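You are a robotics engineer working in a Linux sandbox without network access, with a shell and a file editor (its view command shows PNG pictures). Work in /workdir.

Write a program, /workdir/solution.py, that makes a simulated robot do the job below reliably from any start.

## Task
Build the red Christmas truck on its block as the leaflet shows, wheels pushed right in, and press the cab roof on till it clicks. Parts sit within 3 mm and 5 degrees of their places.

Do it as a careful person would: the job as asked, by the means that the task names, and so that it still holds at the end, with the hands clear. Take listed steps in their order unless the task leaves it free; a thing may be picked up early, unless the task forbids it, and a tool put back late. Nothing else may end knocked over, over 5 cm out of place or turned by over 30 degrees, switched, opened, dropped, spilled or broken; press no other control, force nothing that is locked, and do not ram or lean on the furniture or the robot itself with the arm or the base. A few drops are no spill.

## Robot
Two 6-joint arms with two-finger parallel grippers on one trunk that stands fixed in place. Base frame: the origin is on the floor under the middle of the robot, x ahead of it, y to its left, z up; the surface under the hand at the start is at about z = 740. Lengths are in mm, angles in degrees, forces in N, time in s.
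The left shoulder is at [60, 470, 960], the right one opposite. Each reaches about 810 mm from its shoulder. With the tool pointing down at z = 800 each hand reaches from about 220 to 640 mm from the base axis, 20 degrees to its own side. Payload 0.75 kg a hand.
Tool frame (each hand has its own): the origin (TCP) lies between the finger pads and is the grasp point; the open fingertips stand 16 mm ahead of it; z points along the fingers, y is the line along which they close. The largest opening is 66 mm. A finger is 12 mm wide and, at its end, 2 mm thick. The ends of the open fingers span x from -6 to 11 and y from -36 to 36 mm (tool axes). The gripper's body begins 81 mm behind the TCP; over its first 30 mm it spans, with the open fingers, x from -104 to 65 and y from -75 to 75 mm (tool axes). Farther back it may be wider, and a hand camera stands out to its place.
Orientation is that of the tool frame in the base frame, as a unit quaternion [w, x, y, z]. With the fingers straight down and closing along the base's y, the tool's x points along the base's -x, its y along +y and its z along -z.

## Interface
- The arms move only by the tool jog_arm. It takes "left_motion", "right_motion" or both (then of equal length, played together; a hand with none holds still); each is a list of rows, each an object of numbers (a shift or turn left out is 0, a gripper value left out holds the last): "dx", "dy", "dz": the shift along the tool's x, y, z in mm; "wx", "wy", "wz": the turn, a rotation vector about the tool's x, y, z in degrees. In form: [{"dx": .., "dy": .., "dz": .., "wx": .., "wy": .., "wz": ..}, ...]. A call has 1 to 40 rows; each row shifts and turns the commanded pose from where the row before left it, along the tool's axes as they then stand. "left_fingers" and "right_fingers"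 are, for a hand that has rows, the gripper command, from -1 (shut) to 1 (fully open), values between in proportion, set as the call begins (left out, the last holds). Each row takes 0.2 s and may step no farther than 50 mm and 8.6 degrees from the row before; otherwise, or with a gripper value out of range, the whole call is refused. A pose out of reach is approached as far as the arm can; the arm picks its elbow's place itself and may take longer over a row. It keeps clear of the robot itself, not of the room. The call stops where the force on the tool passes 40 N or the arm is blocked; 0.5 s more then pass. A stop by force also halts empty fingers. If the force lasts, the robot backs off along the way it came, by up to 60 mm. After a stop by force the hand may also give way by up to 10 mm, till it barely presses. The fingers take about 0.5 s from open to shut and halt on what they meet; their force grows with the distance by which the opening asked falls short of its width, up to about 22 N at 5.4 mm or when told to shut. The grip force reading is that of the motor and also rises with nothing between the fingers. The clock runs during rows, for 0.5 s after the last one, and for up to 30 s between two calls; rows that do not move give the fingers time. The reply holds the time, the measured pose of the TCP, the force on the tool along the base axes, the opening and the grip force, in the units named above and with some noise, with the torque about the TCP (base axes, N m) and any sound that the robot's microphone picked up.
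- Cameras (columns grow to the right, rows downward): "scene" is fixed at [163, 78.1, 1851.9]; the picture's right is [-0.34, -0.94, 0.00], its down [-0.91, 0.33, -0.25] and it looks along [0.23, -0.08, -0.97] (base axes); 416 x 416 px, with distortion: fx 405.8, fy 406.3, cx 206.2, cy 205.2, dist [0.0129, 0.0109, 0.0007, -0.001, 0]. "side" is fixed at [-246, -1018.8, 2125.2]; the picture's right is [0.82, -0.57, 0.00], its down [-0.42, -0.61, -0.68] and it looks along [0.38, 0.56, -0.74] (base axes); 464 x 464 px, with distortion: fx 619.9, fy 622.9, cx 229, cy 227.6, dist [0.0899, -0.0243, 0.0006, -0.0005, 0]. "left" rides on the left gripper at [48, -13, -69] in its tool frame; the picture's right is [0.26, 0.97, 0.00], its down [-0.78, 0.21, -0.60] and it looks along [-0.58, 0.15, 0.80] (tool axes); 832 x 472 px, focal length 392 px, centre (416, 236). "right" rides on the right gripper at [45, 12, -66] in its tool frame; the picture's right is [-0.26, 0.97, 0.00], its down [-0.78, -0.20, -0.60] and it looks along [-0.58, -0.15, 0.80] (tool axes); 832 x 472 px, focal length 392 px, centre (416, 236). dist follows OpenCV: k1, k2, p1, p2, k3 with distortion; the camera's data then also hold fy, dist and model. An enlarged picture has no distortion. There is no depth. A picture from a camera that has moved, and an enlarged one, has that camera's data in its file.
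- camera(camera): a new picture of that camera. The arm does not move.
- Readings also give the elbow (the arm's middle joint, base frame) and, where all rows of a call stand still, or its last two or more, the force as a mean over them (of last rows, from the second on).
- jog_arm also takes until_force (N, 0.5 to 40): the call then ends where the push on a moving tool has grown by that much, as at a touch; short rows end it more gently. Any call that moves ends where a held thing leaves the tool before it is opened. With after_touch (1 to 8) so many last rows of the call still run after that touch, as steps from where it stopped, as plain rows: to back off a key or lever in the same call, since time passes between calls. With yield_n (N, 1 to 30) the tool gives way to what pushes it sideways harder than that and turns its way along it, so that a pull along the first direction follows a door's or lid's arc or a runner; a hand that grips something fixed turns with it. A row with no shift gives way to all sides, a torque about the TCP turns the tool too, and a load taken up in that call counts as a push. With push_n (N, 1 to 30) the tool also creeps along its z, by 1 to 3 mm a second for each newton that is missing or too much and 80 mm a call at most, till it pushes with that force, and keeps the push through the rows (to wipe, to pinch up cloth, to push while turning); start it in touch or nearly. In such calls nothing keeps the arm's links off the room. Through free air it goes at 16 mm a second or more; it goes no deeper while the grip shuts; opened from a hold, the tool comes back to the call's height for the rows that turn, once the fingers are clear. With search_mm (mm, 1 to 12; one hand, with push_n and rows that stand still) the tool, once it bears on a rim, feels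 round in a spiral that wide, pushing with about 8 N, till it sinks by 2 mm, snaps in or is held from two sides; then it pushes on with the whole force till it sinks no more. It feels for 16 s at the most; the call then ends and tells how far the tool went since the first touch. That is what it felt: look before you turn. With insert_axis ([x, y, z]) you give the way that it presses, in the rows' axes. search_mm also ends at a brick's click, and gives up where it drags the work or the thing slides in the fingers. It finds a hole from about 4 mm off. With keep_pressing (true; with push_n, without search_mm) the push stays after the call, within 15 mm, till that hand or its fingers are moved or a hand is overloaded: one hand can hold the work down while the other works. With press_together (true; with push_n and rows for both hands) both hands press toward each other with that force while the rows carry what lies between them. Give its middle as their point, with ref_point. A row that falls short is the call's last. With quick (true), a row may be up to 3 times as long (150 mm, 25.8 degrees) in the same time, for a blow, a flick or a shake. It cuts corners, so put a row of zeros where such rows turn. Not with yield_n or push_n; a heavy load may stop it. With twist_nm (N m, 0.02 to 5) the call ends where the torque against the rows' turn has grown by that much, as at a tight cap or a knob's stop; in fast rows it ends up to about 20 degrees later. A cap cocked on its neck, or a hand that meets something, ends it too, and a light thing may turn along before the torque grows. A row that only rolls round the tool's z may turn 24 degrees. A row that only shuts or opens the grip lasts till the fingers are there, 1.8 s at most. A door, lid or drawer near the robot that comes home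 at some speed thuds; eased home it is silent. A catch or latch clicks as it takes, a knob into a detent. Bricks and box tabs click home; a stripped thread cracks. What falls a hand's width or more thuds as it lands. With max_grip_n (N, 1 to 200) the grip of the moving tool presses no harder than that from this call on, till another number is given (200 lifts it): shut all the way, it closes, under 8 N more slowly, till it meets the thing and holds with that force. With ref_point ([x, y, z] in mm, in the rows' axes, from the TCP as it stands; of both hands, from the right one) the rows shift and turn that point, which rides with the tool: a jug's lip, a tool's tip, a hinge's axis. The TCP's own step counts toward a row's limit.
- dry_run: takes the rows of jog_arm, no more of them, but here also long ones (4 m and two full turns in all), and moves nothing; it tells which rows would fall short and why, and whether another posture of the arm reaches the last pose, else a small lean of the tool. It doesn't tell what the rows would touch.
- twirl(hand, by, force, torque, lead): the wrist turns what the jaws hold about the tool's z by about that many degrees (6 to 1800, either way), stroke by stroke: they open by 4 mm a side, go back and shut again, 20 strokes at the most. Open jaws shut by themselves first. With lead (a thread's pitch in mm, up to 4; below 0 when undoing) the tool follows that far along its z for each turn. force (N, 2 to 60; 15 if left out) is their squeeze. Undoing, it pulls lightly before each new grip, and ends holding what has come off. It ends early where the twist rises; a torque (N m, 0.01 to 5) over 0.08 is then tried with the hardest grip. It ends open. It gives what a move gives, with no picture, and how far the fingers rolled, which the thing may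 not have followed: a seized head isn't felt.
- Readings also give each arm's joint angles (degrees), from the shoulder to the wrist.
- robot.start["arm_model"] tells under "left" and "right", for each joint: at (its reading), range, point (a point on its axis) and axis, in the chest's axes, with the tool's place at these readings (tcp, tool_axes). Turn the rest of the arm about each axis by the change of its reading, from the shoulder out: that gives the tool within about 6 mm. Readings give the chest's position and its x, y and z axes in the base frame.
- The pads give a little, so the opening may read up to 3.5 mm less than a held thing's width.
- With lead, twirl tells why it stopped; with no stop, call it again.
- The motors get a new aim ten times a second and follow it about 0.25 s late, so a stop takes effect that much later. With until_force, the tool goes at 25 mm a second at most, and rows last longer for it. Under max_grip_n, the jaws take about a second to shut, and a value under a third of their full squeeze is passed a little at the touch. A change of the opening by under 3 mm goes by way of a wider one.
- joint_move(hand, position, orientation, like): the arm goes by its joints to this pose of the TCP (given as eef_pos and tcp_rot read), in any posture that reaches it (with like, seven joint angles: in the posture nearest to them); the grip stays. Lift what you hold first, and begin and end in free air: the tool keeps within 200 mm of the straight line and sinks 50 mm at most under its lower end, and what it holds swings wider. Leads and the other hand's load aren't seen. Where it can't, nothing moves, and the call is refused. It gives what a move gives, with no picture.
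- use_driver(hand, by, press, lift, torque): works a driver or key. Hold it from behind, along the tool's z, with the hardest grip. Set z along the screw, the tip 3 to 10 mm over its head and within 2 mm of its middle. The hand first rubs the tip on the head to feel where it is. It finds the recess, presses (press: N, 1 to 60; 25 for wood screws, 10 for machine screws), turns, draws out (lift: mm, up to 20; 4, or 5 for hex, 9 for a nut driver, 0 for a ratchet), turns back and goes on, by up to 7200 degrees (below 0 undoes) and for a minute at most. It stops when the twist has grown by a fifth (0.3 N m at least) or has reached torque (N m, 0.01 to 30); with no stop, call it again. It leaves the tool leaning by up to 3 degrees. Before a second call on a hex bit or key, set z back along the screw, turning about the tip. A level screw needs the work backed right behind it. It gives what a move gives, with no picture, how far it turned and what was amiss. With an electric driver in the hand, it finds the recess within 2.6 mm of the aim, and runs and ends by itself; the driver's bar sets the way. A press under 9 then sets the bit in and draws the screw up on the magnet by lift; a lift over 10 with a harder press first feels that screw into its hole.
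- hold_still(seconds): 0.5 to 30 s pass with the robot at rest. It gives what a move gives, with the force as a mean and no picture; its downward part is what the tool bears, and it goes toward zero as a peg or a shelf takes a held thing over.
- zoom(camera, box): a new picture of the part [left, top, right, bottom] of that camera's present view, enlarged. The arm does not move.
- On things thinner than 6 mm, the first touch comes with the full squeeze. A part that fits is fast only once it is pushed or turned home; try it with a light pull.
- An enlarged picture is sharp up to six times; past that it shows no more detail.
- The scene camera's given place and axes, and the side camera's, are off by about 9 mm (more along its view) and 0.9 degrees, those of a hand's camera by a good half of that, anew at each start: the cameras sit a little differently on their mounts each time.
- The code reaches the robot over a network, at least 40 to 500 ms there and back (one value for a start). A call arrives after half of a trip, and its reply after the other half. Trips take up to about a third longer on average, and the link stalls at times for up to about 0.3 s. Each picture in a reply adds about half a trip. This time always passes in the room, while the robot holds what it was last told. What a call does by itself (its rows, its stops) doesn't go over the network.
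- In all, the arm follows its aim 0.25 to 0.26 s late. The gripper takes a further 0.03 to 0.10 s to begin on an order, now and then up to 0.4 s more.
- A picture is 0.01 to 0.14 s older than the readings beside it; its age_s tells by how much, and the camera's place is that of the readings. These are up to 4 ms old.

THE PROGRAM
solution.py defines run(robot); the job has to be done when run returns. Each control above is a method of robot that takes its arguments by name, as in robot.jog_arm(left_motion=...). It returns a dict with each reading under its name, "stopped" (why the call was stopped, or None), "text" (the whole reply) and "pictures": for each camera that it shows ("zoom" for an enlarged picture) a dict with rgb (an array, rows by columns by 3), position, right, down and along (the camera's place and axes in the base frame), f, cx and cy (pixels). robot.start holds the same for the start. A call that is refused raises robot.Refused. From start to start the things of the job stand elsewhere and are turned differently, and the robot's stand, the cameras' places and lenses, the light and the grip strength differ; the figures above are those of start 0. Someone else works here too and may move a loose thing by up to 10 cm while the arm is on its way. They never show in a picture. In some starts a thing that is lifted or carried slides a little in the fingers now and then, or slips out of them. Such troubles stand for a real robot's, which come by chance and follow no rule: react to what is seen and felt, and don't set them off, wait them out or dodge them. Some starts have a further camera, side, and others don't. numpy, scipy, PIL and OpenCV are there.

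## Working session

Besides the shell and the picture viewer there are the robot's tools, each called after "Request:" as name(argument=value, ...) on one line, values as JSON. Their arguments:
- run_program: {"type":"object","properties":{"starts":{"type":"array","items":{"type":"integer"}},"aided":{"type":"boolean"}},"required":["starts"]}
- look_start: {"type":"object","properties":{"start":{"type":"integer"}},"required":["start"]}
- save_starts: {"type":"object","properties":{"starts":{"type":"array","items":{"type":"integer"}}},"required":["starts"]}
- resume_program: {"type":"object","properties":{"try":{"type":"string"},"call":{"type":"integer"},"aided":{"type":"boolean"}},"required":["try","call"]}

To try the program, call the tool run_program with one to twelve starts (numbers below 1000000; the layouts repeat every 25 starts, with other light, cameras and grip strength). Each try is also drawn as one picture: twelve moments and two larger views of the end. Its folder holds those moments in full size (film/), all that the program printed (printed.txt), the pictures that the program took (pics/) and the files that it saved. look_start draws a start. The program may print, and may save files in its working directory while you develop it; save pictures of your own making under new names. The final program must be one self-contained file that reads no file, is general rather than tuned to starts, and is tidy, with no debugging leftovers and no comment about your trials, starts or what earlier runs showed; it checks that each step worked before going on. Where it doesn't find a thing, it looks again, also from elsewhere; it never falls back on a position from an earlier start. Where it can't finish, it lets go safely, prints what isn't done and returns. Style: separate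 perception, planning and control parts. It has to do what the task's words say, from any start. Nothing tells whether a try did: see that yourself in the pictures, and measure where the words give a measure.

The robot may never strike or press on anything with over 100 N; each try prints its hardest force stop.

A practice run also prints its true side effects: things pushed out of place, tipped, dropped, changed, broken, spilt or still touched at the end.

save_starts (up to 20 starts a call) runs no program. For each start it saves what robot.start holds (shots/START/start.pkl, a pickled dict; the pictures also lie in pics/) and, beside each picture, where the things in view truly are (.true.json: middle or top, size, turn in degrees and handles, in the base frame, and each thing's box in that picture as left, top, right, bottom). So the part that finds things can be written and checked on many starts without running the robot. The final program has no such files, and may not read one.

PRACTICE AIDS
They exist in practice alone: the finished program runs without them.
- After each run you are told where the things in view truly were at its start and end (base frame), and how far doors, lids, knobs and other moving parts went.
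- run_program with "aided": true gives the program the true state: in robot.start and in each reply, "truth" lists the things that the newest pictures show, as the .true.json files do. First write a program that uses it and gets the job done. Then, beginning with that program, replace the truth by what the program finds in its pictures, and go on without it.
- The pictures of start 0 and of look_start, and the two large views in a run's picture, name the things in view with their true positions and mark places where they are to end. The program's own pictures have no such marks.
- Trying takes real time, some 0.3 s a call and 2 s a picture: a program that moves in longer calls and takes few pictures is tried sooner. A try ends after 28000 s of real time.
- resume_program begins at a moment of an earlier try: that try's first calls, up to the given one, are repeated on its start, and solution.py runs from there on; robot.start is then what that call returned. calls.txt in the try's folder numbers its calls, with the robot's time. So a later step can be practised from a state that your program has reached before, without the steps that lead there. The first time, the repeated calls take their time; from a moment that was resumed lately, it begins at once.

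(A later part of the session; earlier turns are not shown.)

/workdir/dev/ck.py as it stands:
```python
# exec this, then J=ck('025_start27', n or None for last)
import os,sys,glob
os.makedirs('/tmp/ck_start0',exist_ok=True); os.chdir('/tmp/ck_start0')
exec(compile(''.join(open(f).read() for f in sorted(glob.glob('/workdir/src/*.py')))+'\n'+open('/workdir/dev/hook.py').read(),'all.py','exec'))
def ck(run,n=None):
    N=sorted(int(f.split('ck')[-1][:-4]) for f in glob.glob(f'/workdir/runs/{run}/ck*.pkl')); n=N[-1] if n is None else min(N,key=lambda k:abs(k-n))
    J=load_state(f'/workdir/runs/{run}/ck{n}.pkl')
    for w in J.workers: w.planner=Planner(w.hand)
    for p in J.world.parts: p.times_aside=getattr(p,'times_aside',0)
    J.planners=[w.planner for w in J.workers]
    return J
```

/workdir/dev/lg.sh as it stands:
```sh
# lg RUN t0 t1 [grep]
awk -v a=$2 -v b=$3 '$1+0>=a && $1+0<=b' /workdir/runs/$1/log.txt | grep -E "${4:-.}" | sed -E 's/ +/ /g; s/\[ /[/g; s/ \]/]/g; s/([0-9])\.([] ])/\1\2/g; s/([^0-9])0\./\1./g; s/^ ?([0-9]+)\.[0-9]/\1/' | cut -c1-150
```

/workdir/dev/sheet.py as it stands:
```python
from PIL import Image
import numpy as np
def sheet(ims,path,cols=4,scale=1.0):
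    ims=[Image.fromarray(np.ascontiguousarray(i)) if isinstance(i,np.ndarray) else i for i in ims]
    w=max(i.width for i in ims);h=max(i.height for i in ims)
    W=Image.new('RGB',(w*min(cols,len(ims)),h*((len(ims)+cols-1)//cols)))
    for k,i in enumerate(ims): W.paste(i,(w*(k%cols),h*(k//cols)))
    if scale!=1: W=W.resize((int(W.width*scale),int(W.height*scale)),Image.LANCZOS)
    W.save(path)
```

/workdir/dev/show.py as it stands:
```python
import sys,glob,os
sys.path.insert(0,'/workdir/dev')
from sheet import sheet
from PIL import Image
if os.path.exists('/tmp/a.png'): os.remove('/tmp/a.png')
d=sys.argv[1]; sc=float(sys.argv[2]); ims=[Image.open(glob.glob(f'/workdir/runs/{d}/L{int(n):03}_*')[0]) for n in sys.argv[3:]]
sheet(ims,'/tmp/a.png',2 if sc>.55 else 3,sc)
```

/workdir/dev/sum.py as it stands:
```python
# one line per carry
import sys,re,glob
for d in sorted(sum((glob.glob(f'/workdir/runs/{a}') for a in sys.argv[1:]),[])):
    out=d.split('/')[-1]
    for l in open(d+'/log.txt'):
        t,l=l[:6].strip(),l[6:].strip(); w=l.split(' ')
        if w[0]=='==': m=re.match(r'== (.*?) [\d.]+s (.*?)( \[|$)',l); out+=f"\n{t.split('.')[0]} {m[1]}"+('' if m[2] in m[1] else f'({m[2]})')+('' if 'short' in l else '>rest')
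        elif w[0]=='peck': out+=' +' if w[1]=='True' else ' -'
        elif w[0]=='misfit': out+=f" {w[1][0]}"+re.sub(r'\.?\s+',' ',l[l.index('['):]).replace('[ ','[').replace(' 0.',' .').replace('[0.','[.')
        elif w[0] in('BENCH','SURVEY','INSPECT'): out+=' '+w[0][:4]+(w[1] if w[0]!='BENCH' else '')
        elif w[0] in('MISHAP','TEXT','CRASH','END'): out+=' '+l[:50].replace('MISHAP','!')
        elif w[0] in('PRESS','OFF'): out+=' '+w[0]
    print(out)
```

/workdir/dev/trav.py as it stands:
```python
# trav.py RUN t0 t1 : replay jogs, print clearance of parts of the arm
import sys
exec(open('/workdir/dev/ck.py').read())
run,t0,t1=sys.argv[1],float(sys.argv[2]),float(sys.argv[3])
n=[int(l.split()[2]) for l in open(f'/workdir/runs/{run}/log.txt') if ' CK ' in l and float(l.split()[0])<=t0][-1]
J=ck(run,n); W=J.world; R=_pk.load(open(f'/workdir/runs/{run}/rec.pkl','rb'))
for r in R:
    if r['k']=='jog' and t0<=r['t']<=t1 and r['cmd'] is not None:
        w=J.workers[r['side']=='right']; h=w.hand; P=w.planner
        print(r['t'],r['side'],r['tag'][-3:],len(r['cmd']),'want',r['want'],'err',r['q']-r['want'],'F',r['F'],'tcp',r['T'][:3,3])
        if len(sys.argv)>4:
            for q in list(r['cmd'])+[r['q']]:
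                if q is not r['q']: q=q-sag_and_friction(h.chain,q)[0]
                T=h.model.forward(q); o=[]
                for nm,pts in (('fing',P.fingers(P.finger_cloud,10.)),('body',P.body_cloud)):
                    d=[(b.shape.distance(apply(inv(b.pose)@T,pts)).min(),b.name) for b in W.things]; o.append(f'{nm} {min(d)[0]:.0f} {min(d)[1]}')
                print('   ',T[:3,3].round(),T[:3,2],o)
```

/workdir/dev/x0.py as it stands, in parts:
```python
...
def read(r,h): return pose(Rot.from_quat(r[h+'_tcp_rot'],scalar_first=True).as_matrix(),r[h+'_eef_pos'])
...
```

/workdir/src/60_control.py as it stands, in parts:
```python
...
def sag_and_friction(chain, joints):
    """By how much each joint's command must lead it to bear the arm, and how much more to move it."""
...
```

Request:
run_program(starts=[68,77,50,95,63,97])

```text
start 68: the program ran to its end; ended at 1417 s after 650 calls; force stops 0; side effects: none; picture: runs/029_start68/film.png
truly, at the start (base frame, mm): truck wheel middle [320.0, 243.0, 771.0], turned 0.0 degrees; truck wheel middle [435.0, 147.0, 771.0], turned 51.0 degrees; bed side middle [623.0, 21.0, 755.0], turned -96.0 degrees; stake rail middle [568.0, 172.0, 771.0], turned 97.0 degrees; little fir tree middle [644.0, 345.0, 790.0], turned -153.0 degrees; truck wheel middle [303.0, -117.0, 771.0], turned 172.0 degrees; truck wheel middle [372.0, -98.0, 771.0], turned -36.0 degrees; bed side middle [459.0, -69.0, 766.0], turned -125.0 degrees; stake rail middle [636.0, -263.0, 762.0], turned 55.0 degrees; little fir tree middle [555.0, -295.0, 790.0], turned 41.0 degrees; truck hood middle [305.0, 336.0, 768.0], turned 112.0 degrees; truck cab middle [442.0, -225.0, 789.0], turned 126.0 degrees;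 radiator grille middle [400.0, 295.0, 773.0], turned 0.0 degrees; tailgate middle [470.0, 310.0, 773.0], turned 0.0 degrees; cab roof middle [262.0, -219.0, 756.0], turned -33.0 degrees; truck chassis middle [422.0, 50.0, 781.0], turned 0.0 degrees
truly, at the end (base frame, mm): truck wheel middle [344.0, 91.0, 775.0], turned 179.0 degrees; truck wheel middle [498.0, 85.0, 775.0], turned 178.0 degrees; bed side middle [496.0, 4.0, 802.0], turned -2.0 degrees; stake rail middle [498.0, 82.0, 827.0], turned 178.0 degrees; little fir tree middle [523.0, 46.0, 826.0], turned 172.0 degrees; truck wheel middle [496.0, 9.0, 775.0], turned -2.0 degrees; truck wheel middle [342.0, 14.0, 775.0], turned -2.0 degrees; bed side middle [498.0, 90.0, 802.0], turned 178.0 degrees; stake rail middle [496.0, 12.0, 827.0], turned -2.0 degrees; little fir tree middle [471.0, 48.0, 826.0], turned -176.0 degrees; truck hood middle [343.0, 52.0, 804.0], turned -1.0 degrees; truck cab middle [408.0, 50.0, 825.0], turned -2.0 degrees; radiator grille middle [303.0, 53.0, 797.0], turned -2.0 degrees; tailgate middle [547.0, 46.0, 797.0], turned -2.0 degrees; cab roof middle [408.0, 50.0, 864.0], turned 178.0 degrees; cross panel middle [397.0, -765.0, 804.0], turned -90.0 degrees
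The truck is built.

start 77: the program ran to its end; ended at 1624 s after 733 calls; force stops 0; side effects: none; picture: runs/029_start77/film.png
truly, at the start (base frame, mm): truck wheel middle [340.0, 174.0, 771.0], turned -180.0 degrees; truck wheel middle [413.0, 161.0, 771.0], turned 91.0 degrees; bed side middle [539.0, 148.0, 766.0], turned -164.0 degrees; stake rail middle [593.0, 205.0, 771.0], turned 176.0 degrees; little fir tree middle [575.0, 289.0, 799.0], turned -110.0 degrees; truck wheel middle [340.0, -74.0, 771.0], turned 0.0 degrees; truck wheel middle [420.0, -74.0, 771.0], turned 0.0 degrees; bed side middle [517.0, -57.0, 766.0], turned -156.0 degrees; stake rail middle [591.0, -286.0, 753.0], turned 165.0 degrees; little fir tree middle [697.0, -98.0, 767.0], turned -76.0 degrees; truck hood middle [327.0, 318.0, 768.0], turned -15.0 degrees; truck cab middle [473.0, -198.0, 789.0], turned 83.0 degrees; radiator grille middle [450.0, 295.0, 773.0], turned 0.0 degrees; tailgate middle [520.0, 310.0, 773.0], turned 0.0 degrees; cab roof middle [324.0, -216.0, 756.0], turned 150.0 degrees; truck chassis middle [472.0, 50.0, 781.0], turned 0.0 degrees
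truly, at the end (base frame, mm): truck wheel middle [545.0, 88.0, 775.0], turned -179.0 degrees; truck wheel middle [391.0, 87.0, 775.0], turned -180.0 degrees; bed side middle [545.0, 93.0, 802.0], turned -180.0 degrees; stake rail middle [545.0, 84.0, 827.0], turned -180.0 degrees; little fir tree middle [572.0, 50.0, 826.0], turned -54.0 degrees; truck wheel middle [546.0, 11.0, 775.0], turned 0.0 degrees; truck wheel middle [392.0, 10.0, 775.0], turned 1.0 degrees; bed side middle [546.0, 7.0, 802.0], turned 0.0 degrees; stake rail middle [545.0, 15.0, 827.0], turned 0.0 degrees; little fir tree middle [520.0, 50.0, 826.0], turned 34.0 degrees; truck hood middle [392.0, 48.0, 804.0], turned -180.0 degrees; truck cab middle [456.0, 49.0, 825.0], turned -179.0 degrees; radiator grille middle [351.0, 48.0, 797.0], turned 0.0 degrees; tailgate middle [595.0, 50.0, 797.0], turned 0.0 degrees; cab roof middle [456.0, 49.0, 864.0], turned 1.0 degrees; cross panel middle [447.0, -765.0, 804.0], turned -90.0 degrees
The truck is built.

start 50: the program ran to its end; ended at 1690 s after 673 calls; force stops 0; side effects: none; picture: runs/029_start50/film.png
truly, at the start (base frame, mm): truck wheel middle [290.0, 74.0, 771.0], turned 180.0 degrees; truck wheel middle [370.0, 74.0, 771.0], turned 180.0 degrees; bed side middle [481.0, 68.0, 766.0], turned -96.0 degrees; stake rail middle [622.0, 99.0, 762.0], turned 89.0 degrees; little fir tree middle [599.0, 335.0, 757.0], turned 8.0 degrees; truck wheel middle [320.0, -162.0, 771.0], turned 119.0 degrees; truck wheel middle [400.0, -183.0, 771.0], turned 72.0 degrees; bed side middle [500.0, -180.0, 766.0], turned 0.0 degrees; stake rail middle [587.0, -235.0, 771.0], turned 79.0 degrees; little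 fir tree middle [697.0, -340.0, 757.0], turned -92.0 degrees; truck hood middle [298.0, 225.0, 768.0], turned 115.0 degrees; truck cab middle [393.0, -313.0, 789.0], turned 57.0 degrees; radiator grille middle [400.0, 195.0, 773.0], turned 0.0 degrees; tailgate middle [470.0, 210.0, 773.0], turned 0.0 degrees; cab roof middle [260.0, -338.0, 756.0], turned -79.0 degrees; truck chassis middle [422.0, -50.0, 781.0], turned 0.0 degrees
truly, at the end (base frame, mm): truck wheel middle [496.0, -9.0, 775.0], turned -178.0 degrees; truck wheel middle [342.0, -15.0, 775.0], turned -178.0 degrees; bed side middle [496.0, -5.0, 802.0], turned -178.0 degrees; stake rail middle [498.0, -83.0, 827.0], turned 2.0 degrees; little fir tree middle [523.0, -48.0, 826.0], turned -151.0 degrees; truck wheel middle [344.0, -91.0, 775.0], turned 2.0 degrees; truck wheel middle [498.0, -86.0, 775.0], turned 2.0 degrees; bed side middle [498.0, -91.0, 802.0], turned 2.0 degrees; stake rail middle [496.0, -13.0, 827.0], turned 2.0 degrees; little fir tree middle [471.0, -48.0, 826.0], turned 11.0 degrees; truck hood middle [343.0, -53.0, 804.0], turned 2.0 degrees; truck cab middle [408.0, -50.0, 825.0], turned 2.0 degrees; radiator grille middle [303.0, -54.0, 797.0], turned 2.0 degrees; tailgate middle [547.0, -47.0, 797.0], turned 2.0 degrees; cab roof middle [408.0, -50.0, 864.0], turned 2.0 degrees; red napkin middle [376.0, 425.0, 756.0], its own corners [[355.0, 524.0, 741.0], [283.0, 417.0, 745.0], [344.0, 330.0, 769.0], [477.0, 463.0, 741.0]], 35% lying open
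The truck is built.

start 95: the program ran to its end; ended at 1742 s after 797 calls; force stops 0; side effects: none; picture: runs/029_start95/film.png
truly, at the start (base frame, mm): truck wheel middle [340.0, 174.0, 771.0], turned -180.0 degrees; truck wheel middle [441.0, 142.0, 772.0], turned 98.0 degrees; bed side middle [464.0, -20.0, 766.0], turned 0.0 degrees; stake rail middle [636.0, 301.0, 771.0], turned 104.0 degrees; little fir tree middle [648.0, 34.0, 799.0], turned -49.0 degrees; truck wheel middle [340.0, -74.0, 771.0], turned 0.0 degrees; truck wheel middle [420.0, -74.0, 771.0], turned 0.0 degrees; bed side middle [599.0, -73.0, 766.0], turned -174.0 degrees; stake rail middle [531.0, -169.0, 771.0], turned 121.0 degrees; little fir tree middle [748.0, -239.0, 757.0], turned 102.0 degrees; truck hood middle [326.0, 272.0, 768.0], turned 174.0 degrees; truck cab middle [430.0, -190.0, 789.0], turned 0.0 degrees; radiator grille middle [450.0, 295.0, 773.0], turned 0.0 degrees; tailgate middle [520.0, 310.0, 773.0], turned 0.0 degrees; cab roof middle [318.0, -153.0, 756.0], turned -123.0 degrees; truck chassis middle [472.0, 50.0, 781.0], turned 0.0 degrees
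truly, at the end (base frame, mm): truck wheel middle [387.0, 89.0, 775.0], turned -180.0 degrees; truck wheel middle [541.0, 87.0, 775.0], turned 179.0 degrees; bed side middle [541.0, 91.0, 802.0], turned 180.0 degrees; stake rail middle [541.0, 84.0, 827.0], turned 180.0 degrees; little fir tree middle [567.0, 48.0, 826.0], turned 121.0 degrees; truck wheel middle [541.0, 10.0, 775.0], turned -1.0 degrees; truck wheel middle [386.0, 12.0, 775.0], turned -1.0 degrees; bed side middle [540.0, 6.0, 802.0], turned -1.0 degrees; stake rail middle [540.0, 14.0, 827.0], turned 180.0 degrees; little fir tree middle [515.0, 49.0, 826.0], turned 126.0 degrees; truck hood middle [387.0, 50.0, 804.0], turned 0.0 degrees; truck cab middle [452.0, 50.0, 825.0], turned -1.0 degrees; radiator grille middle [347.0, 50.0, 797.0], turned -1.0 degrees; tailgate middle [591.0, 48.0, 797.0], turned -1.0 degrees; cab roof middle [452.0, 50.0, 864.0], turned 179.0 degrees; cross panel middle [447.0, -765.0, 804.0], turned -90.0 degrees
The truck is built.

start 63: the program ran to its end; ended at 1136 s after 447 calls; force stops 0; side effects: none; picture: runs/029_start63/film.png
truly, at the start (base frame, mm): truck wheel middle [359.0, 44.0, 771.0], turned 173.0 degrees; truck wheel middle [490.0, 42.0, 771.0], turned 59.0 degrees; bed side middle [600.0, 80.0, 766.0], turned 180.0 degrees; stake rail middle [535.0, 126.0, 771.0], turned -13.0 degrees; little fir tree middle [676.0, 252.0, 799.0], turned -154.0 degrees; truck wheel middle [373.0, -185.0, 771.0], turned 75.0 degrees; truck wheel middle [517.0, -202.0, 771.0], turned 12.0 degrees; bed side middle [661.0, -155.0, 766.0], turned 6.0 degrees; stake rail middle [670.0, -228.0, 768.0], turned 32.0 degrees; little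 fir tree middle [549.0, -266.0, 799.0], turned 119.0 degrees; truck hood middle [391.0, 170.0, 768.0], turned -2.0 degrees; truck cab middle [471.0, -309.0, 789.0], turned -177.0 degrees; radiator grille middle [500.0, 195.0, 773.0], turned 0.0 degrees; tailgate middle [570.0, 210.0, 773.0], turned 0.0 degrees; cab roof middle [390.0, -290.0, 756.0], turned 0.0 degrees; truck chassis middle [522.0, -50.0, 781.0], turned 0.0 degrees
truly, at the end (base frame, mm): truck wheel middle [445.0, -9.0, 775.0], turned 176.0 degrees; truck wheel middle [534.0, 98.0, 771.0], turned 88.0 degrees; bed side middle [609.0, 80.0, 766.0], turned 178.0 degrees; stake rail middle [540.0, 128.0, 761.0], turned -25.0 degrees; little fir tree middle [677.0, 251.0, 799.0], turned -154.0 degrees; truck wheel middle [374.0, -187.0, 772.0], turned 75.0 degrees; truck wheel middle [375.0, 36.0, 771.0], turned 171.0 degrees; bed side middle [661.0, -156.0, 766.0], turned 6.0 degrees; stake rail middle [670.0, -228.0, 768.0], turned 31.0 degrees; little fir tree middle [549.0, -267.0, 799.0], turned 119.0 degrees; truck hood middle [392.0, 169.0, 768.0], turned -2.0 degrees; truck cab middle [471.0, -310.0, 789.0], turned -177.0 degrees; radiator grille middle [501.0, 199.0, 773.0], turned -1.0 degrees; tailgate middle [571.0, 209.0, 773.0], turned 0.0 degrees; cab roof middle [390.0, -291.0, 756.0], turned 0.0 degrees; red napkin middle [476.0, 425.0, 756.0], its own corners [[455.0, 524.0, 741.0], [383.0, 417.0, 745.0], [444.0, 330.0, 769.0], [577.0, 463.0, 741.0]], 35% lying open
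At the rear left wheel: the wheel is no longer where it was.
At the rear left wheel: the fingers met something on the way to the wheel.
At the rear left wheel: the fingers met something on the way to the wheel.
At the rear left wheel: the bed side is no longer where it was.
At the rear left wheel: the fingers met something on the way to the wheel.
At the rear left wheel: the wheel won't go into its place.
At the rear left wheel: the fingers met something on the way to the wheel.
At the rear left wheel: the bed side lies otherwise than it seemed.
At the rear left wheel: the wheel is no longer where it was.
At the rear left wheel: the wheel won't go into its place.
At the rear left wheel: the wheel lies otherwise than it seemed.
At the rear left wheel: the wheel lies otherwise than it seemed.
Not done: rear left wheel, front right wheel, rear right wheel, cab, hood, roof, grille, left bed side, right bed side, tailgate, rear tree, front tree, left stake rail, right stake rail.

start 97: the program ran to its end; ended at 1448 s after 583 calls; force stops 0; side effects: none; picture: runs/029_start97/film.png
truly, at the start (base frame, mm): truck wheel middle [290.0, 174.0, 771.0], turned 180.0 degrees; truck wheel middle [370.0, 174.0, 771.0], turned 180.0 degrees; bed side middle [542.0, 213.0, 766.0], turned -172.0 degrees; stake rail middle [599.0, 86.0, 771.0], turned 89.0 degrees; little fir tree middle [422.0, 234.0, 799.0], turned 13.0 degrees; truck wheel middle [259.0, -123.0, 771.0], turned 109.0 degrees; truck wheel middle [388.0, -90.0, 771.0], turned -88.0 degrees; bed side middle [567.0, -50.0, 766.0], turned 33.0 degrees; stake rail middle [514.0, -275.0, 752.0], turned -6.0 degrees; little fir tree middle [298.0, -185.0, 799.0], turned -3.0 degrees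; truck hood middle [310.0, 286.0, 768.0], turned 0.0 degrees; truck cab middle [378.0, -219.0, 789.0], turned -103.0 degrees; radiator grille middle [400.0, 295.0, 773.0], turned 0.0 degrees; tailgate middle [470.0, 310.0, 773.0], turned 0.0 degrees; cab roof middle [259.0, -274.0, 753.0], turned 178.0 degrees; truck chassis middle [422.0, 50.0, 781.0], turned 0.0 degrees
truly, at the end (base frame, mm): truck wheel middle [496.0, 90.0, 775.0], turned -179.0 degrees; truck wheel middle [342.0, 89.0, 775.0], turned -179.0 degrees; bed side middle [496.0, 94.0, 802.0], turned -180.0 degrees; stake rail middle [497.0, 86.0, 827.0], turned -179.0 degrees; little fir tree middle [523.0, 51.0, 826.0], turned -115.0 degrees; truck wheel middle [497.0, 12.0, 775.0], turned -1.0 degrees; truck wheel middle [342.0, 11.0, 775.0], turned -1.0 degrees; bed side middle [496.0, 8.0, 802.0], turned 0.0 degrees; stake rail middle [496.0, 16.0, 827.0], turned -180.0 degrees; little fir tree middle [470.0, 51.0, 826.0], turned -23.0 degrees; truck hood middle [342.0, 50.0, 804.0], turned -180.0 degrees; truck cab middle [407.0, 50.0, 825.0], turned 0.0 degrees; radiator grille middle [303.0, 50.0, 797.0], turned 0.0 degrees; tailgate middle [546.0, 51.0, 797.0], turned 0.0 degrees; cab roof middle [407.0, 50.0, 864.0], turned 0.0 degrees; cross panel middle [397.0, -765.0, 804.0], turned -90.0 degrees
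The truck is built.
```

```bash
cd /workdir; mkdir -p bak; cp -r src bak/029; bash dev/lg.sh 029_start63 0 420 '==|MISH|pick|grip|SURV|INSP|OFF|put_down|BENCH'
```

```text
10 SURVEY L1 19s base[8 5 5] stake rail .56 d[2 0 23] t162/0 y4; MISS stake rail [145 -178 19] t100; FALSE stake rail [162 -131 58] .47
10 == front left wheel .5s wheel [-166 94 23] cost 4 l w46 tilt20 gaze18 skew0 spare17 at[0 -7 -3] short2/0
61 L5 pick b.77 t.2 c.00/.4 True .77/1.1 [.4 .2 -1 .4 .2 -.5]
64 L6 pick b.77 t.3 c.00/.4 True .76/1.1 [-.2 -0 .8 .2 -.1 .2]
74 grip 41.5 [.4 .8 .3]
125 OFF 12.490641666952845 [-45.2 56.7 64.8 -27.9 37.2 59.6] [-45.1 55.8 64.2 -27.4 37.6 58.9] [.1, 1.0, 5.5]
145 == rear left wheel 2.9s wheel [-35 92 22] cost 46 l w46 tilt25 gaze55 skew15 spare20 at[-1 -10 -3]
152 L14 pick b.69 t.4 c.69/.4 False .12/1.4 [0 -0 0 0 0 -0]
152 MISHAP the wheel is no longer where it was
161 BENCH [.3 -.1 0] [0 0 -.1] [.3 -.1 0]
161 SURVEY L15 8s lost ['stake rail? [161 -131 58] up[.8 .1 -.5] .47'] new ['wheel? [10 79 17] up[0 1 0] .77', 'stake rail? [162 -131 58] up[.8 0 -.5]
192 INSPECT L19 3s wheel [10 80 18] up[-0 1 0] .67 -> wheel [10 80 17] up[-0 1 -0] .71
192 == rear left wheel 3.4s wheel [10 80 17] cost 89 l w46 tilt30 gaze66 skew15 spare22 at[0 -6 0]
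207 L20 pick b.52 t.4 c.67/.4 True .67/.8 [-.3 .5 .7 -.2 .3 -.1]
211 L21 pick b.48 t.3 c.63/.4 True .66/.8 [-.2 -.3 .1 .2 .2 .3]
219 MISHAP the fingers met something on the way to the wheel
220 == rear left wheel 3.7s wheel [9 81 18] cost 88 l w46 tilt30 gaze66 skew15 spare22 at[0 -6 0]
227 L22 pick b.54 t.6 c.65/.5 True .70/1.4 [-.2 .2 .1 -.1 -.1 0]
231 L23 pick b.49 t.5 c.65/.4 True .65/1.1 [-0 -.3 -0 .2 -.6 .1]
238 MISHAP the fingers met something on the way to the wheel
240 == rear left wheel 3.6s bed side [76 131 16] cost 38 l w14 tilt11 gaze48 skew5 spare3 at[50 0 26]
250 L24 pick b.67 t.3 c.67/.5 False .29/1.2 [-0 -0 0 0 0 -0]
250 MISHAP the bed side is no longer where it was
259 BENCH [-0 -0 0] [0 0 -0] [.2 -.1 0]
259 SURVEY L25 9s lost ['stake rail? [162 -132 58] up[.8 .1 -.6] .47', 'wheel [7 79 18] up[0 1 0] .00'] new ['bed side [76 129 17] up[0 0 1] .77', 'wh
259 == rear left wheel 2.3s wheel [-9 86 23] cost 43 l w46 tilt25 gaze28 skew15 spare17 at[-1 -10 -3]
288 L26 pick b.71 t.6 c.63/.4 True .75/1.1 [.5 .7 -.3 -.3 .2 -.3]
292 L27 pick b.62 t.7 c.63/.4 True .71/1.0 [.2 .1 .4 .1 .6 -.4]
297 MISHAP the fingers met something on the way to the wheel
299 == rear left wheel 2.2s wheel [-10 87 23] cost 49 l w46 tilt25 gaze55 skew15 spare20 at[0 -6 0]
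309 L28 pick b.71 t.5 c.62/.4 True .75/1.4 [0 -.3 -.2 -.3 -0 -0]
313 L29 pick b.67 t.2 c.67/.4 True .72/1.0 [.1 .1 .1 -.1 -0 -0]
323 grip 42.9 [.9 1.9 .5]
341 L32 put_down b.71 t.2 c.78/.4 True .75/1.2 [.9 -0 -1.6 -.5 -.3 0]
341 == rear left wheel 1.5s wheel [-132 85 22] cost 29 l w46 tilt48 gaze73 skew45 spare5 at[-2 -7 -2] short7/0
352 L33 pick b.65 t.3 c.69/.4 True .75/1.1 [.1 .5 -.1 .3 -.4 -.2]
356 L34 pick b.65 t.3 c.64/.4 True .67/.9 [-.2 -.1 .4 0 -.4 -.1]
363 grip 41.5 [-.1 0 .9]
```

```bash
cd /workdir && python dev/sum.py 029_start63 | cut -c1-330; python dev/trav.py 029_start63 112 126;  python dev/trav.py 029_start63 124 126 v | tail -n 7; python dev/show.py 029_start63 0.6 10 12 14 21 24 27; ls runs/029_start63/L01[0-4]*
```

```text
029_start63 SURVL1
10 front left wheel + f[.2 .6 .3] c[1.2 .4 1.2] PRESS OFF c[.4 .5 .6]
145 rear left wheel>rest ! the wheel is no longer where it was BENC SURVL15 INSPL19
192 rear left wheel>rest ! the fingers met something on the way to the
220 rear left wheel>rest ! the fingers met something on the way to the
240 rear left wheel(bed side)>rest ! the bed side is no longer where it was BENC SURVL25
259 rear left wheel>rest ! the fingers met something on the way to the
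299 rear left wheel>rest
341 rear left wheel - f[21 3.4 1.2] - f[20.8 2.7 1.2] - f[20.7 4.2 1.3] - f[21.2 2.7 1.3] - f[21.2 4 .9] - f[21.8 2.7 1.4] - f[20.8 5.4 1.4] - f[21.6 2.7 1.2] - f[22 4.4 .8] - f[22.4 2.8 2 ] ! the wheel won't go into its place OFF OFF
657 rear left wheel ! the fingers met something on the way to the
675 rear left wheel(bed side)>rest ! the bed side lies otherwise than it seemed
689 rear left wheel ! the wheel is no longer where it was BENC SURVL64
714 rear left wheel>rest
768 rear left wheel - f[22.5 4.2 1 ] - f[22.4 5.2 .9] - f[21.9 4.9 1 ] - f[21.9 3.4 1 ] - f[21.8 4.6 .7] - f[21.7 3.1 1.4] - f[21.6 6.8 1.2] - f[21.7 2.7 1.6] - f[22.2 6.5 .6] - f[22.1 3.1 1.5] ! the wheel won't go into its place OFF
1082 rear left wheel OFF OFF ! the wheel lies otherwise than it seemed
1097 rear left wheel OFF OFF OFF ! the wheel lies otherwise than it seemed END cpu 120 MB 573
113.1 left ['let_go', 'line', 'follow'] 9 want [ -45.6   60.7   50.5  -15.7   55.1 -123.7] err [-0.1 -0.1  0.4 -0.2 -0.5  0.1] F [12.2, -12.5, -3.1] tcp [-80.2  64.6  76. ]
120.6 left ['_travel', 'travel', 'follow'] 32 want [-47.   51.2  51.9  -4.9  68.5  39.2] err [-0.  -0.2  0.4  0.2 -0.3 -0.2] F [12.0, -12.9, -0.8] tcp [-96.2 101.6 149.2]
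125.1 left ['_travel', 'travel', 'follow'] 11 want [-45.2  56.7  64.8 -27.9  37.2  59.6] err [ 0.1 -0.8 -0.6  0.5  0.3 -0.7] F [0.1, 1.0, 5.5] tcp [-80.3  70.9  68.8]
    [-81.  72. 105.] [ 0.1 -0.5 -0.9] ['fing 50 chassis', 'body 82 hood']
    [-84.  70.  79.] [ 0.1 -0.5 -0.9] ['fing 26 chassis', 'body 64 hood']
    [-85.  70.  53.] [ 0.1 -0.5 -0.9] ['fing 19 chassis', 'body 45 hood']
    [-85.  70.  42.] [ 0.1 -0.5 -0.9] ['fing 19 chassis', 'body 38 hood']
    [-85.  70.  42.] [ 0.1 -0.5 -0.9] ['fing 19 chassis', 'body 38 hood']
    [-84.  69.  47.] [ 0.1 -0.5 -0.9] ['fing 18 chassis', 'body 42 hood']
    [-76.  66.  64.] [ 0.1 -0.5 -0.9] ['fing 15 chassis', 'body 51 stake rail']
runs/029_start63/L010_watch.jpg
runs/029_start63/L011_view.jpg
runs/029_start63/L012__touch.jpg
runs/029_start63/L013_view.jpg
runs/029_start63/L014_pick.jpg
```

View /tmp/a.png

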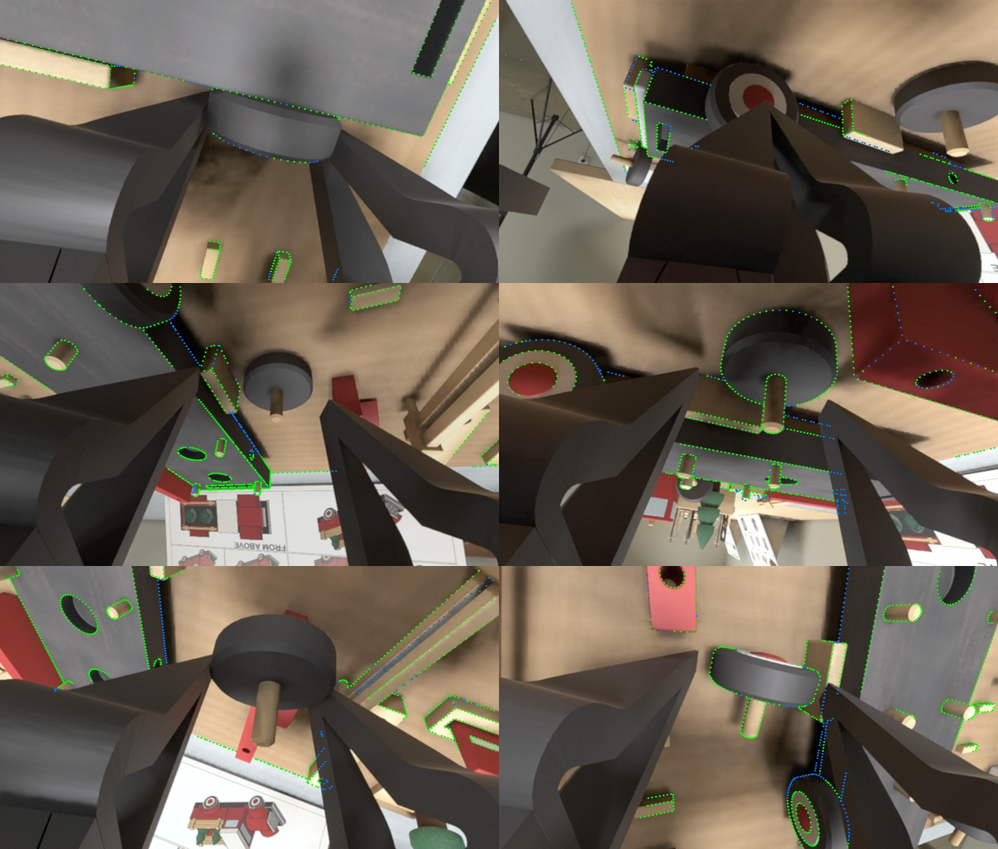

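```bash
cd /workdir && cat > dev/fr.py <<'E'
# friction per run: (cmd - q - sag) for free moves, by sense
exec(open('/workdir/dev/ck.py').read()); np.set_printoptions(precision=2)
for d in sorted(sum((glob.glob(f'/workdir/runs/{a}') for a in sys.argv[1:]),[])):
    run=d.split('/')[-1]; J=ck(run); R=_pk.load(open(d+'/rec.pkl','rb'))
    for w in J.workers:
        h=w.hand; A=[]
        for r in R:
            if r['k']=='jog' and r['side']==h.side and r['cmd'] is not None and r['tag'][-2] in('travel','line'):
                sag,fr=sag_and_friction(h.chain,r['q']); c=r['cmd']; s=np.sign(c[-2]-c[-1]); A.append((s,(c[-2]-r['q']-sag),fr,r['q']-r['want']))
        A=np.array(A); o=[]
        for j in range(3):
            up,dn=A[A[:,0,j]>0],A[A[:,0,j]<0]
            o.append(f"j{j} {np.median(dn[:,1,j]):.2f}/{np.median(up[:,1,j]):.2f} m{A[:,2,j].mean():.2f} e{np.median(dn[:,3,j]):.2f}~{dn[:,3,j].std():.2f}")
        print(run[4:],h.side[0],*o,w.arm.extra_lead[:,1])
E
python dev/fr.py '029*' '027*'; python dev/trav.py 029_start63 207 220;  python dev/trav.py 029_start63 288 298; bash dev/lg.sh 029_start63 363 460
```

```text
start54 l j0 -0.10/0.03 m0.10 e0.02~0.09 j1 -0.97/0.79 m0.79 e0.02~0.17 j2 0.06/0.52 m0.24 e-0.08~0.40 [-0.21 -0.5 ]
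start54 r j0 -0.04/0.05 m0.10 e-0.00~0.12 j1 -0.69/0.80 m0.73 e-0.01~0.21 j2 -0.11/0.20 m0.24 e0.03~0.34 [0.07 0.09]
start56 l j0 -0.09/0.10 m0.10 e0.02~0.09 j1 -0.75/0.81 m0.77 e0.00~0.14 j2 -0.17/0.29 m0.24 e-0.06~0.20 [ 0.07 -0.06]
start56 r j0 -0.09/0.07 m0.10 e-0.02~0.09 j1 -0.76/0.85 m0.75 e0.01~0.11 j2 -0.27/0.23 m0.24 e0.07~0.21 [-0.03 -0.12]
start57 l j0 -0.07/0.07 m0.10 e-0.00~0.12 j1 -0.84/1.02 m0.83 e0.03~0.22 j2 -0.19/0.24 m0.24 e0.06~0.40 [-0.04 -0.08]
start57 r j0 -0.10/0.08 m0.10 e0.01~0.13 j1 -0.90/0.81 m0.83 e0.03~0.18 j2 -0.22/0.27 m0.24 e0.23~0.31 [-0.04 -0.12]
start66 l j0 -0.07/0.09 m0.10 e0.02~0.07 j1 -0.78/0.79 m0.78 e0.03~0.18 j2 -0.25/0.39 m0.24 e0.03~0.25 [ 0.12 -0.12]
start66 r j0 -0.09/0.05 m0.10 e0.02~0.11 j1 -0.78/0.77 m0.72 e0.04~0.15 j2 -0.26/0.30 m0.24 e-0.01~0.27 [0.04 0.  ]
start70 l j0 -0.01/0.08 m0.10 e-0.01~0.09 j1 -0.75/0.91 m0.75 e0.04~0.15 j2 -0.19/0.24 m0.24 e0.04~0.33 [ 0.   -0.02]
start70 r j0 -0.06/0.05 m0.10 e-0.01~0.11 j1 -0.74/0.83 m0.79 e-0.01~0.17 j2 -0.14/0.25 m0.24 e0.07~0.30 [-0.    0.01]
start72 l j0 -0.07/0.10 m0.10 e-0.05~0.09 j1 -0.74/0.72 m0.75 e0.00~0.14 j2 -0.33/0.30 m0.24 e0.02~0.23 [0.1  0.05]
start72 r j0 -0.09/0.06 m0.10 e-0.01~0.16 j1 -0.72/0.75 m0.70 e0.03~0.20 j2 -0.23/0.30 m0.24 e0.03~0.32 [ 0.11 -0.03]
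start50 l j0 -0.07/0.07 m0.10 e-0.03~0.10 j1 -0.79/0.89 m0.77 e0.07~0.19 j2 -0.27/0.27 m0.24 e0.04~0.30 [0.08 0.  ]
start50 r j0 -0.08/0.06 m0.10 e0.00~0.13 j1 -0.80/0.87 m0.76 e0.09~0.23 j2 -0.22/0.36 m0.24 e0.09~0.37 [ 0.04 -0.24]
start63 l j0 -0.12/0.15 m0.10 e-0.14~0.24 j1 -0.64/0.94 m0.85 e0.11~0.29 j2 -0.22/0.40 m0.24 e0.18~0.36 [0.6 0.6]
start63 r j0 -0.10/0.08 m0.10 e0.00~0.21 j1 -0.58/1.08 m0.74 e0.04~0.27 j2 -0.22/0.00 m0.24 e0.00~0.33 [-0.01 -0.02]
start68 l j0 -0.06/0.10 m0.10 e-0.02~0.08 j1 -0.75/0.83 m0.75 e-0.05~0.12 j2 -0.38/0.34 m0.24 e0.07~0.16 [-0.06 -0.08]
start68 r j0 -0.08/0.09 m0.10 e-0.01~0.07 j1 -0.82/0.86 m0.78 e0.08~0.13 j2 -0.21/0.27 m0.24 e0.06~0.22 [-0.04 -0.23]
start77 l j0 -0.08/0.10 m0.10 e0.01~0.09 j1 -0.68/0.79 m0.72 e0.02~0.23 j2 -0.25/0.23 m0.24 e-0.03~0.20 [0.14 0.03]
start77 r j0 -0.05/0.03 m0.10 e-0.00~0.08 j1 -0.78/0.87 m0.78 e0.01~0.16 j2 -0.25/0.32 m0.24 e-0.05~0.26 [-0.02 -0.05]
start95 l j0 -0.07/0.11 m0.10 e0.01~0.10 j1 -0.76/0.80 m0.74 e0.11~0.21 j2 -0.19/0.19 m0.24 e0.13~0.34 [ 0.09 -0.11]
start95 r j0 -0.05/0.04 m0.10 e-0.05~0.09 j1 -0.76/0.82 m0.77 e-0.03~0.24 j2 -0.14/0.22 m0.24 e-0.02~0.33 [-0.08 -0.12]
start97 l j0 -0.13/0.11 m0.10 e-0.01~0.09 j1 -0.74/0.82 m0.75 e0.01~0.12 j2 -0.24/0.32 m0.24 e-0.02~0.22 [-0.01 -0.01]
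start97 r j0 -0.07/0.05 m0.10 e-0.00~0.09 j1 -0.77/0.84 m0.77 e0.02~0.22 j2 -0.19/0.29 m0.24 e-0.03~0.39 [ 0.12 -0.07]
207.5 left ['_travel', 'travel', 'follow'] 36 want [-36.6  70.8  34.9 -26.1  57.6  66.5] err [-0.4 -0.6  0.7 -0.2 -0.2  0. ] F [2.6, -2.7, 2.8] tcp [ 5.7 89.7 67.9]
211.7 left ['pick', 'line', 'follow'] 12 want [-37.1  74.6  32.3 -25.9  56.6  66.1] err [-0.2  0.  -0.2  0.2 -0.   0.1] F [-4.7, 3.9, 0.6] tcp [ 8.  85.6 39.1]
216.4 left ['pick', 'line', 'follow'] 14 want [-37.3  77.   31.1 -26.7  55.1  66.5] err [ 0.1  0.  -1.1 -0.2  0.5 -0.2] F [-10.9, 8.3, 4.7] tcp [12.1 82.7 26.3]
219.5 left ['pick', 'line', 'follow'] 11 want [-37.3  77.   31.1 -26.7  55.1  66.5] err [-0.1 -0.6  0.2 -0.2 -0.1 -0.4] F [-7.0, 4.5, -1.2] tcp [ 9.3 82.2 26.3]
288.7 left ['_travel', 'travel', 'follow'] 38 want [-43.6  58.6  57.   -0.8  39.6 149.5] err [-0.2 -0.2 -0.2  0.   0.3 -0.2] F [-5.5, 4.7, 1.3] tcp [-17.5  99.   75.1]
292.0 left ['pick', 'line', 'follow'] 8 want [-43.6  63.1  53.2  -1.   38.7 150.4] err [ 0.1  0.  -0.3  0.1 -0.1  0.1] F [3.5, -2.6, -1.1] tcp [-7.7 93.2 48.3]
295.5 left ['pick', 'line', 'follow'] 9 want [-43.3  66.3  50.2  -2.3  38.4 151.8] err [ 0.3 -0.4 -0.2 -0.1 -0.1 -0.3] F [3.9, -3.7, 2.0] tcp [-0.9 88.8 36.7]
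297.7 left ['pick', 'line', 'follow'] 6 want [-43.3  66.3  50.2  -2.3  38.4 151.8] err [ 0.2 -0.4 -0.2  0.  -0.1  0.7] F [0.1, 0.0, 3.8] tcp [-1.3 88.7 36. ]
363 grip 41.5 [-.1 0 .9]
366 L35 watch b.56 t.4 c.64/.4 True .76/1.1 [1.4 -0 -0 .1 .8 -.6]
372 L36 watch b.77 t.3 c.00/.4 True .76/.9 [0 -.1 0 -.2 .2 -0]
379 creep True [-.1 .6 2.3]
379 L37 watch b.79 t.4 c.75/.4 True .75/.8 [.1 -.1 -0 -.1 .3 -.1]
394 land [-.1 1.7 2]
398 creep True [2.1 3.4 2.4]
401 creep True [2.2 5.4 2.4]
401 peck False
401 misfit fit rear left wheel [21 3.4 1.2]
403 L38 watch b.79 t.1 c.77/.6 True .75/.7 [0 -0 0 .1 .2 -.1]
418 land [-1.2 .5 1.6]
422 creep True [.7 4.4 2.1]
425 creep True [1.8 5.2 2.1]
425 peck False
425 misfit fit rear left wheel [20.8 2.7 1.2]
433 L39 view b.59 t.1 c.76/.5 True .75/1.7 [-0 -.5 .4 .1 .1 .8]
433 L40 watch b.59 t.1 c.75/.5 True .75/1.6 [-0 -.2 0 .1 -.1 0]
433 L41 watch b.80 t.4 c.77/.5 
450 land [-1 .2 1.7]
454 creep True [1.2 3.8 2.6]
457 creep True [2.4 5.1 2.3]
457 peck False
457 misfit fit rear left wheel [20.7 4.2 1.3]
459 L42 watch b.60 t.1 c.76/.5 True .76/1.1 [.1 -.4 .1 -.1 .2 .6]
459 L43 watch b.80 t.4 c.76/.5 
```

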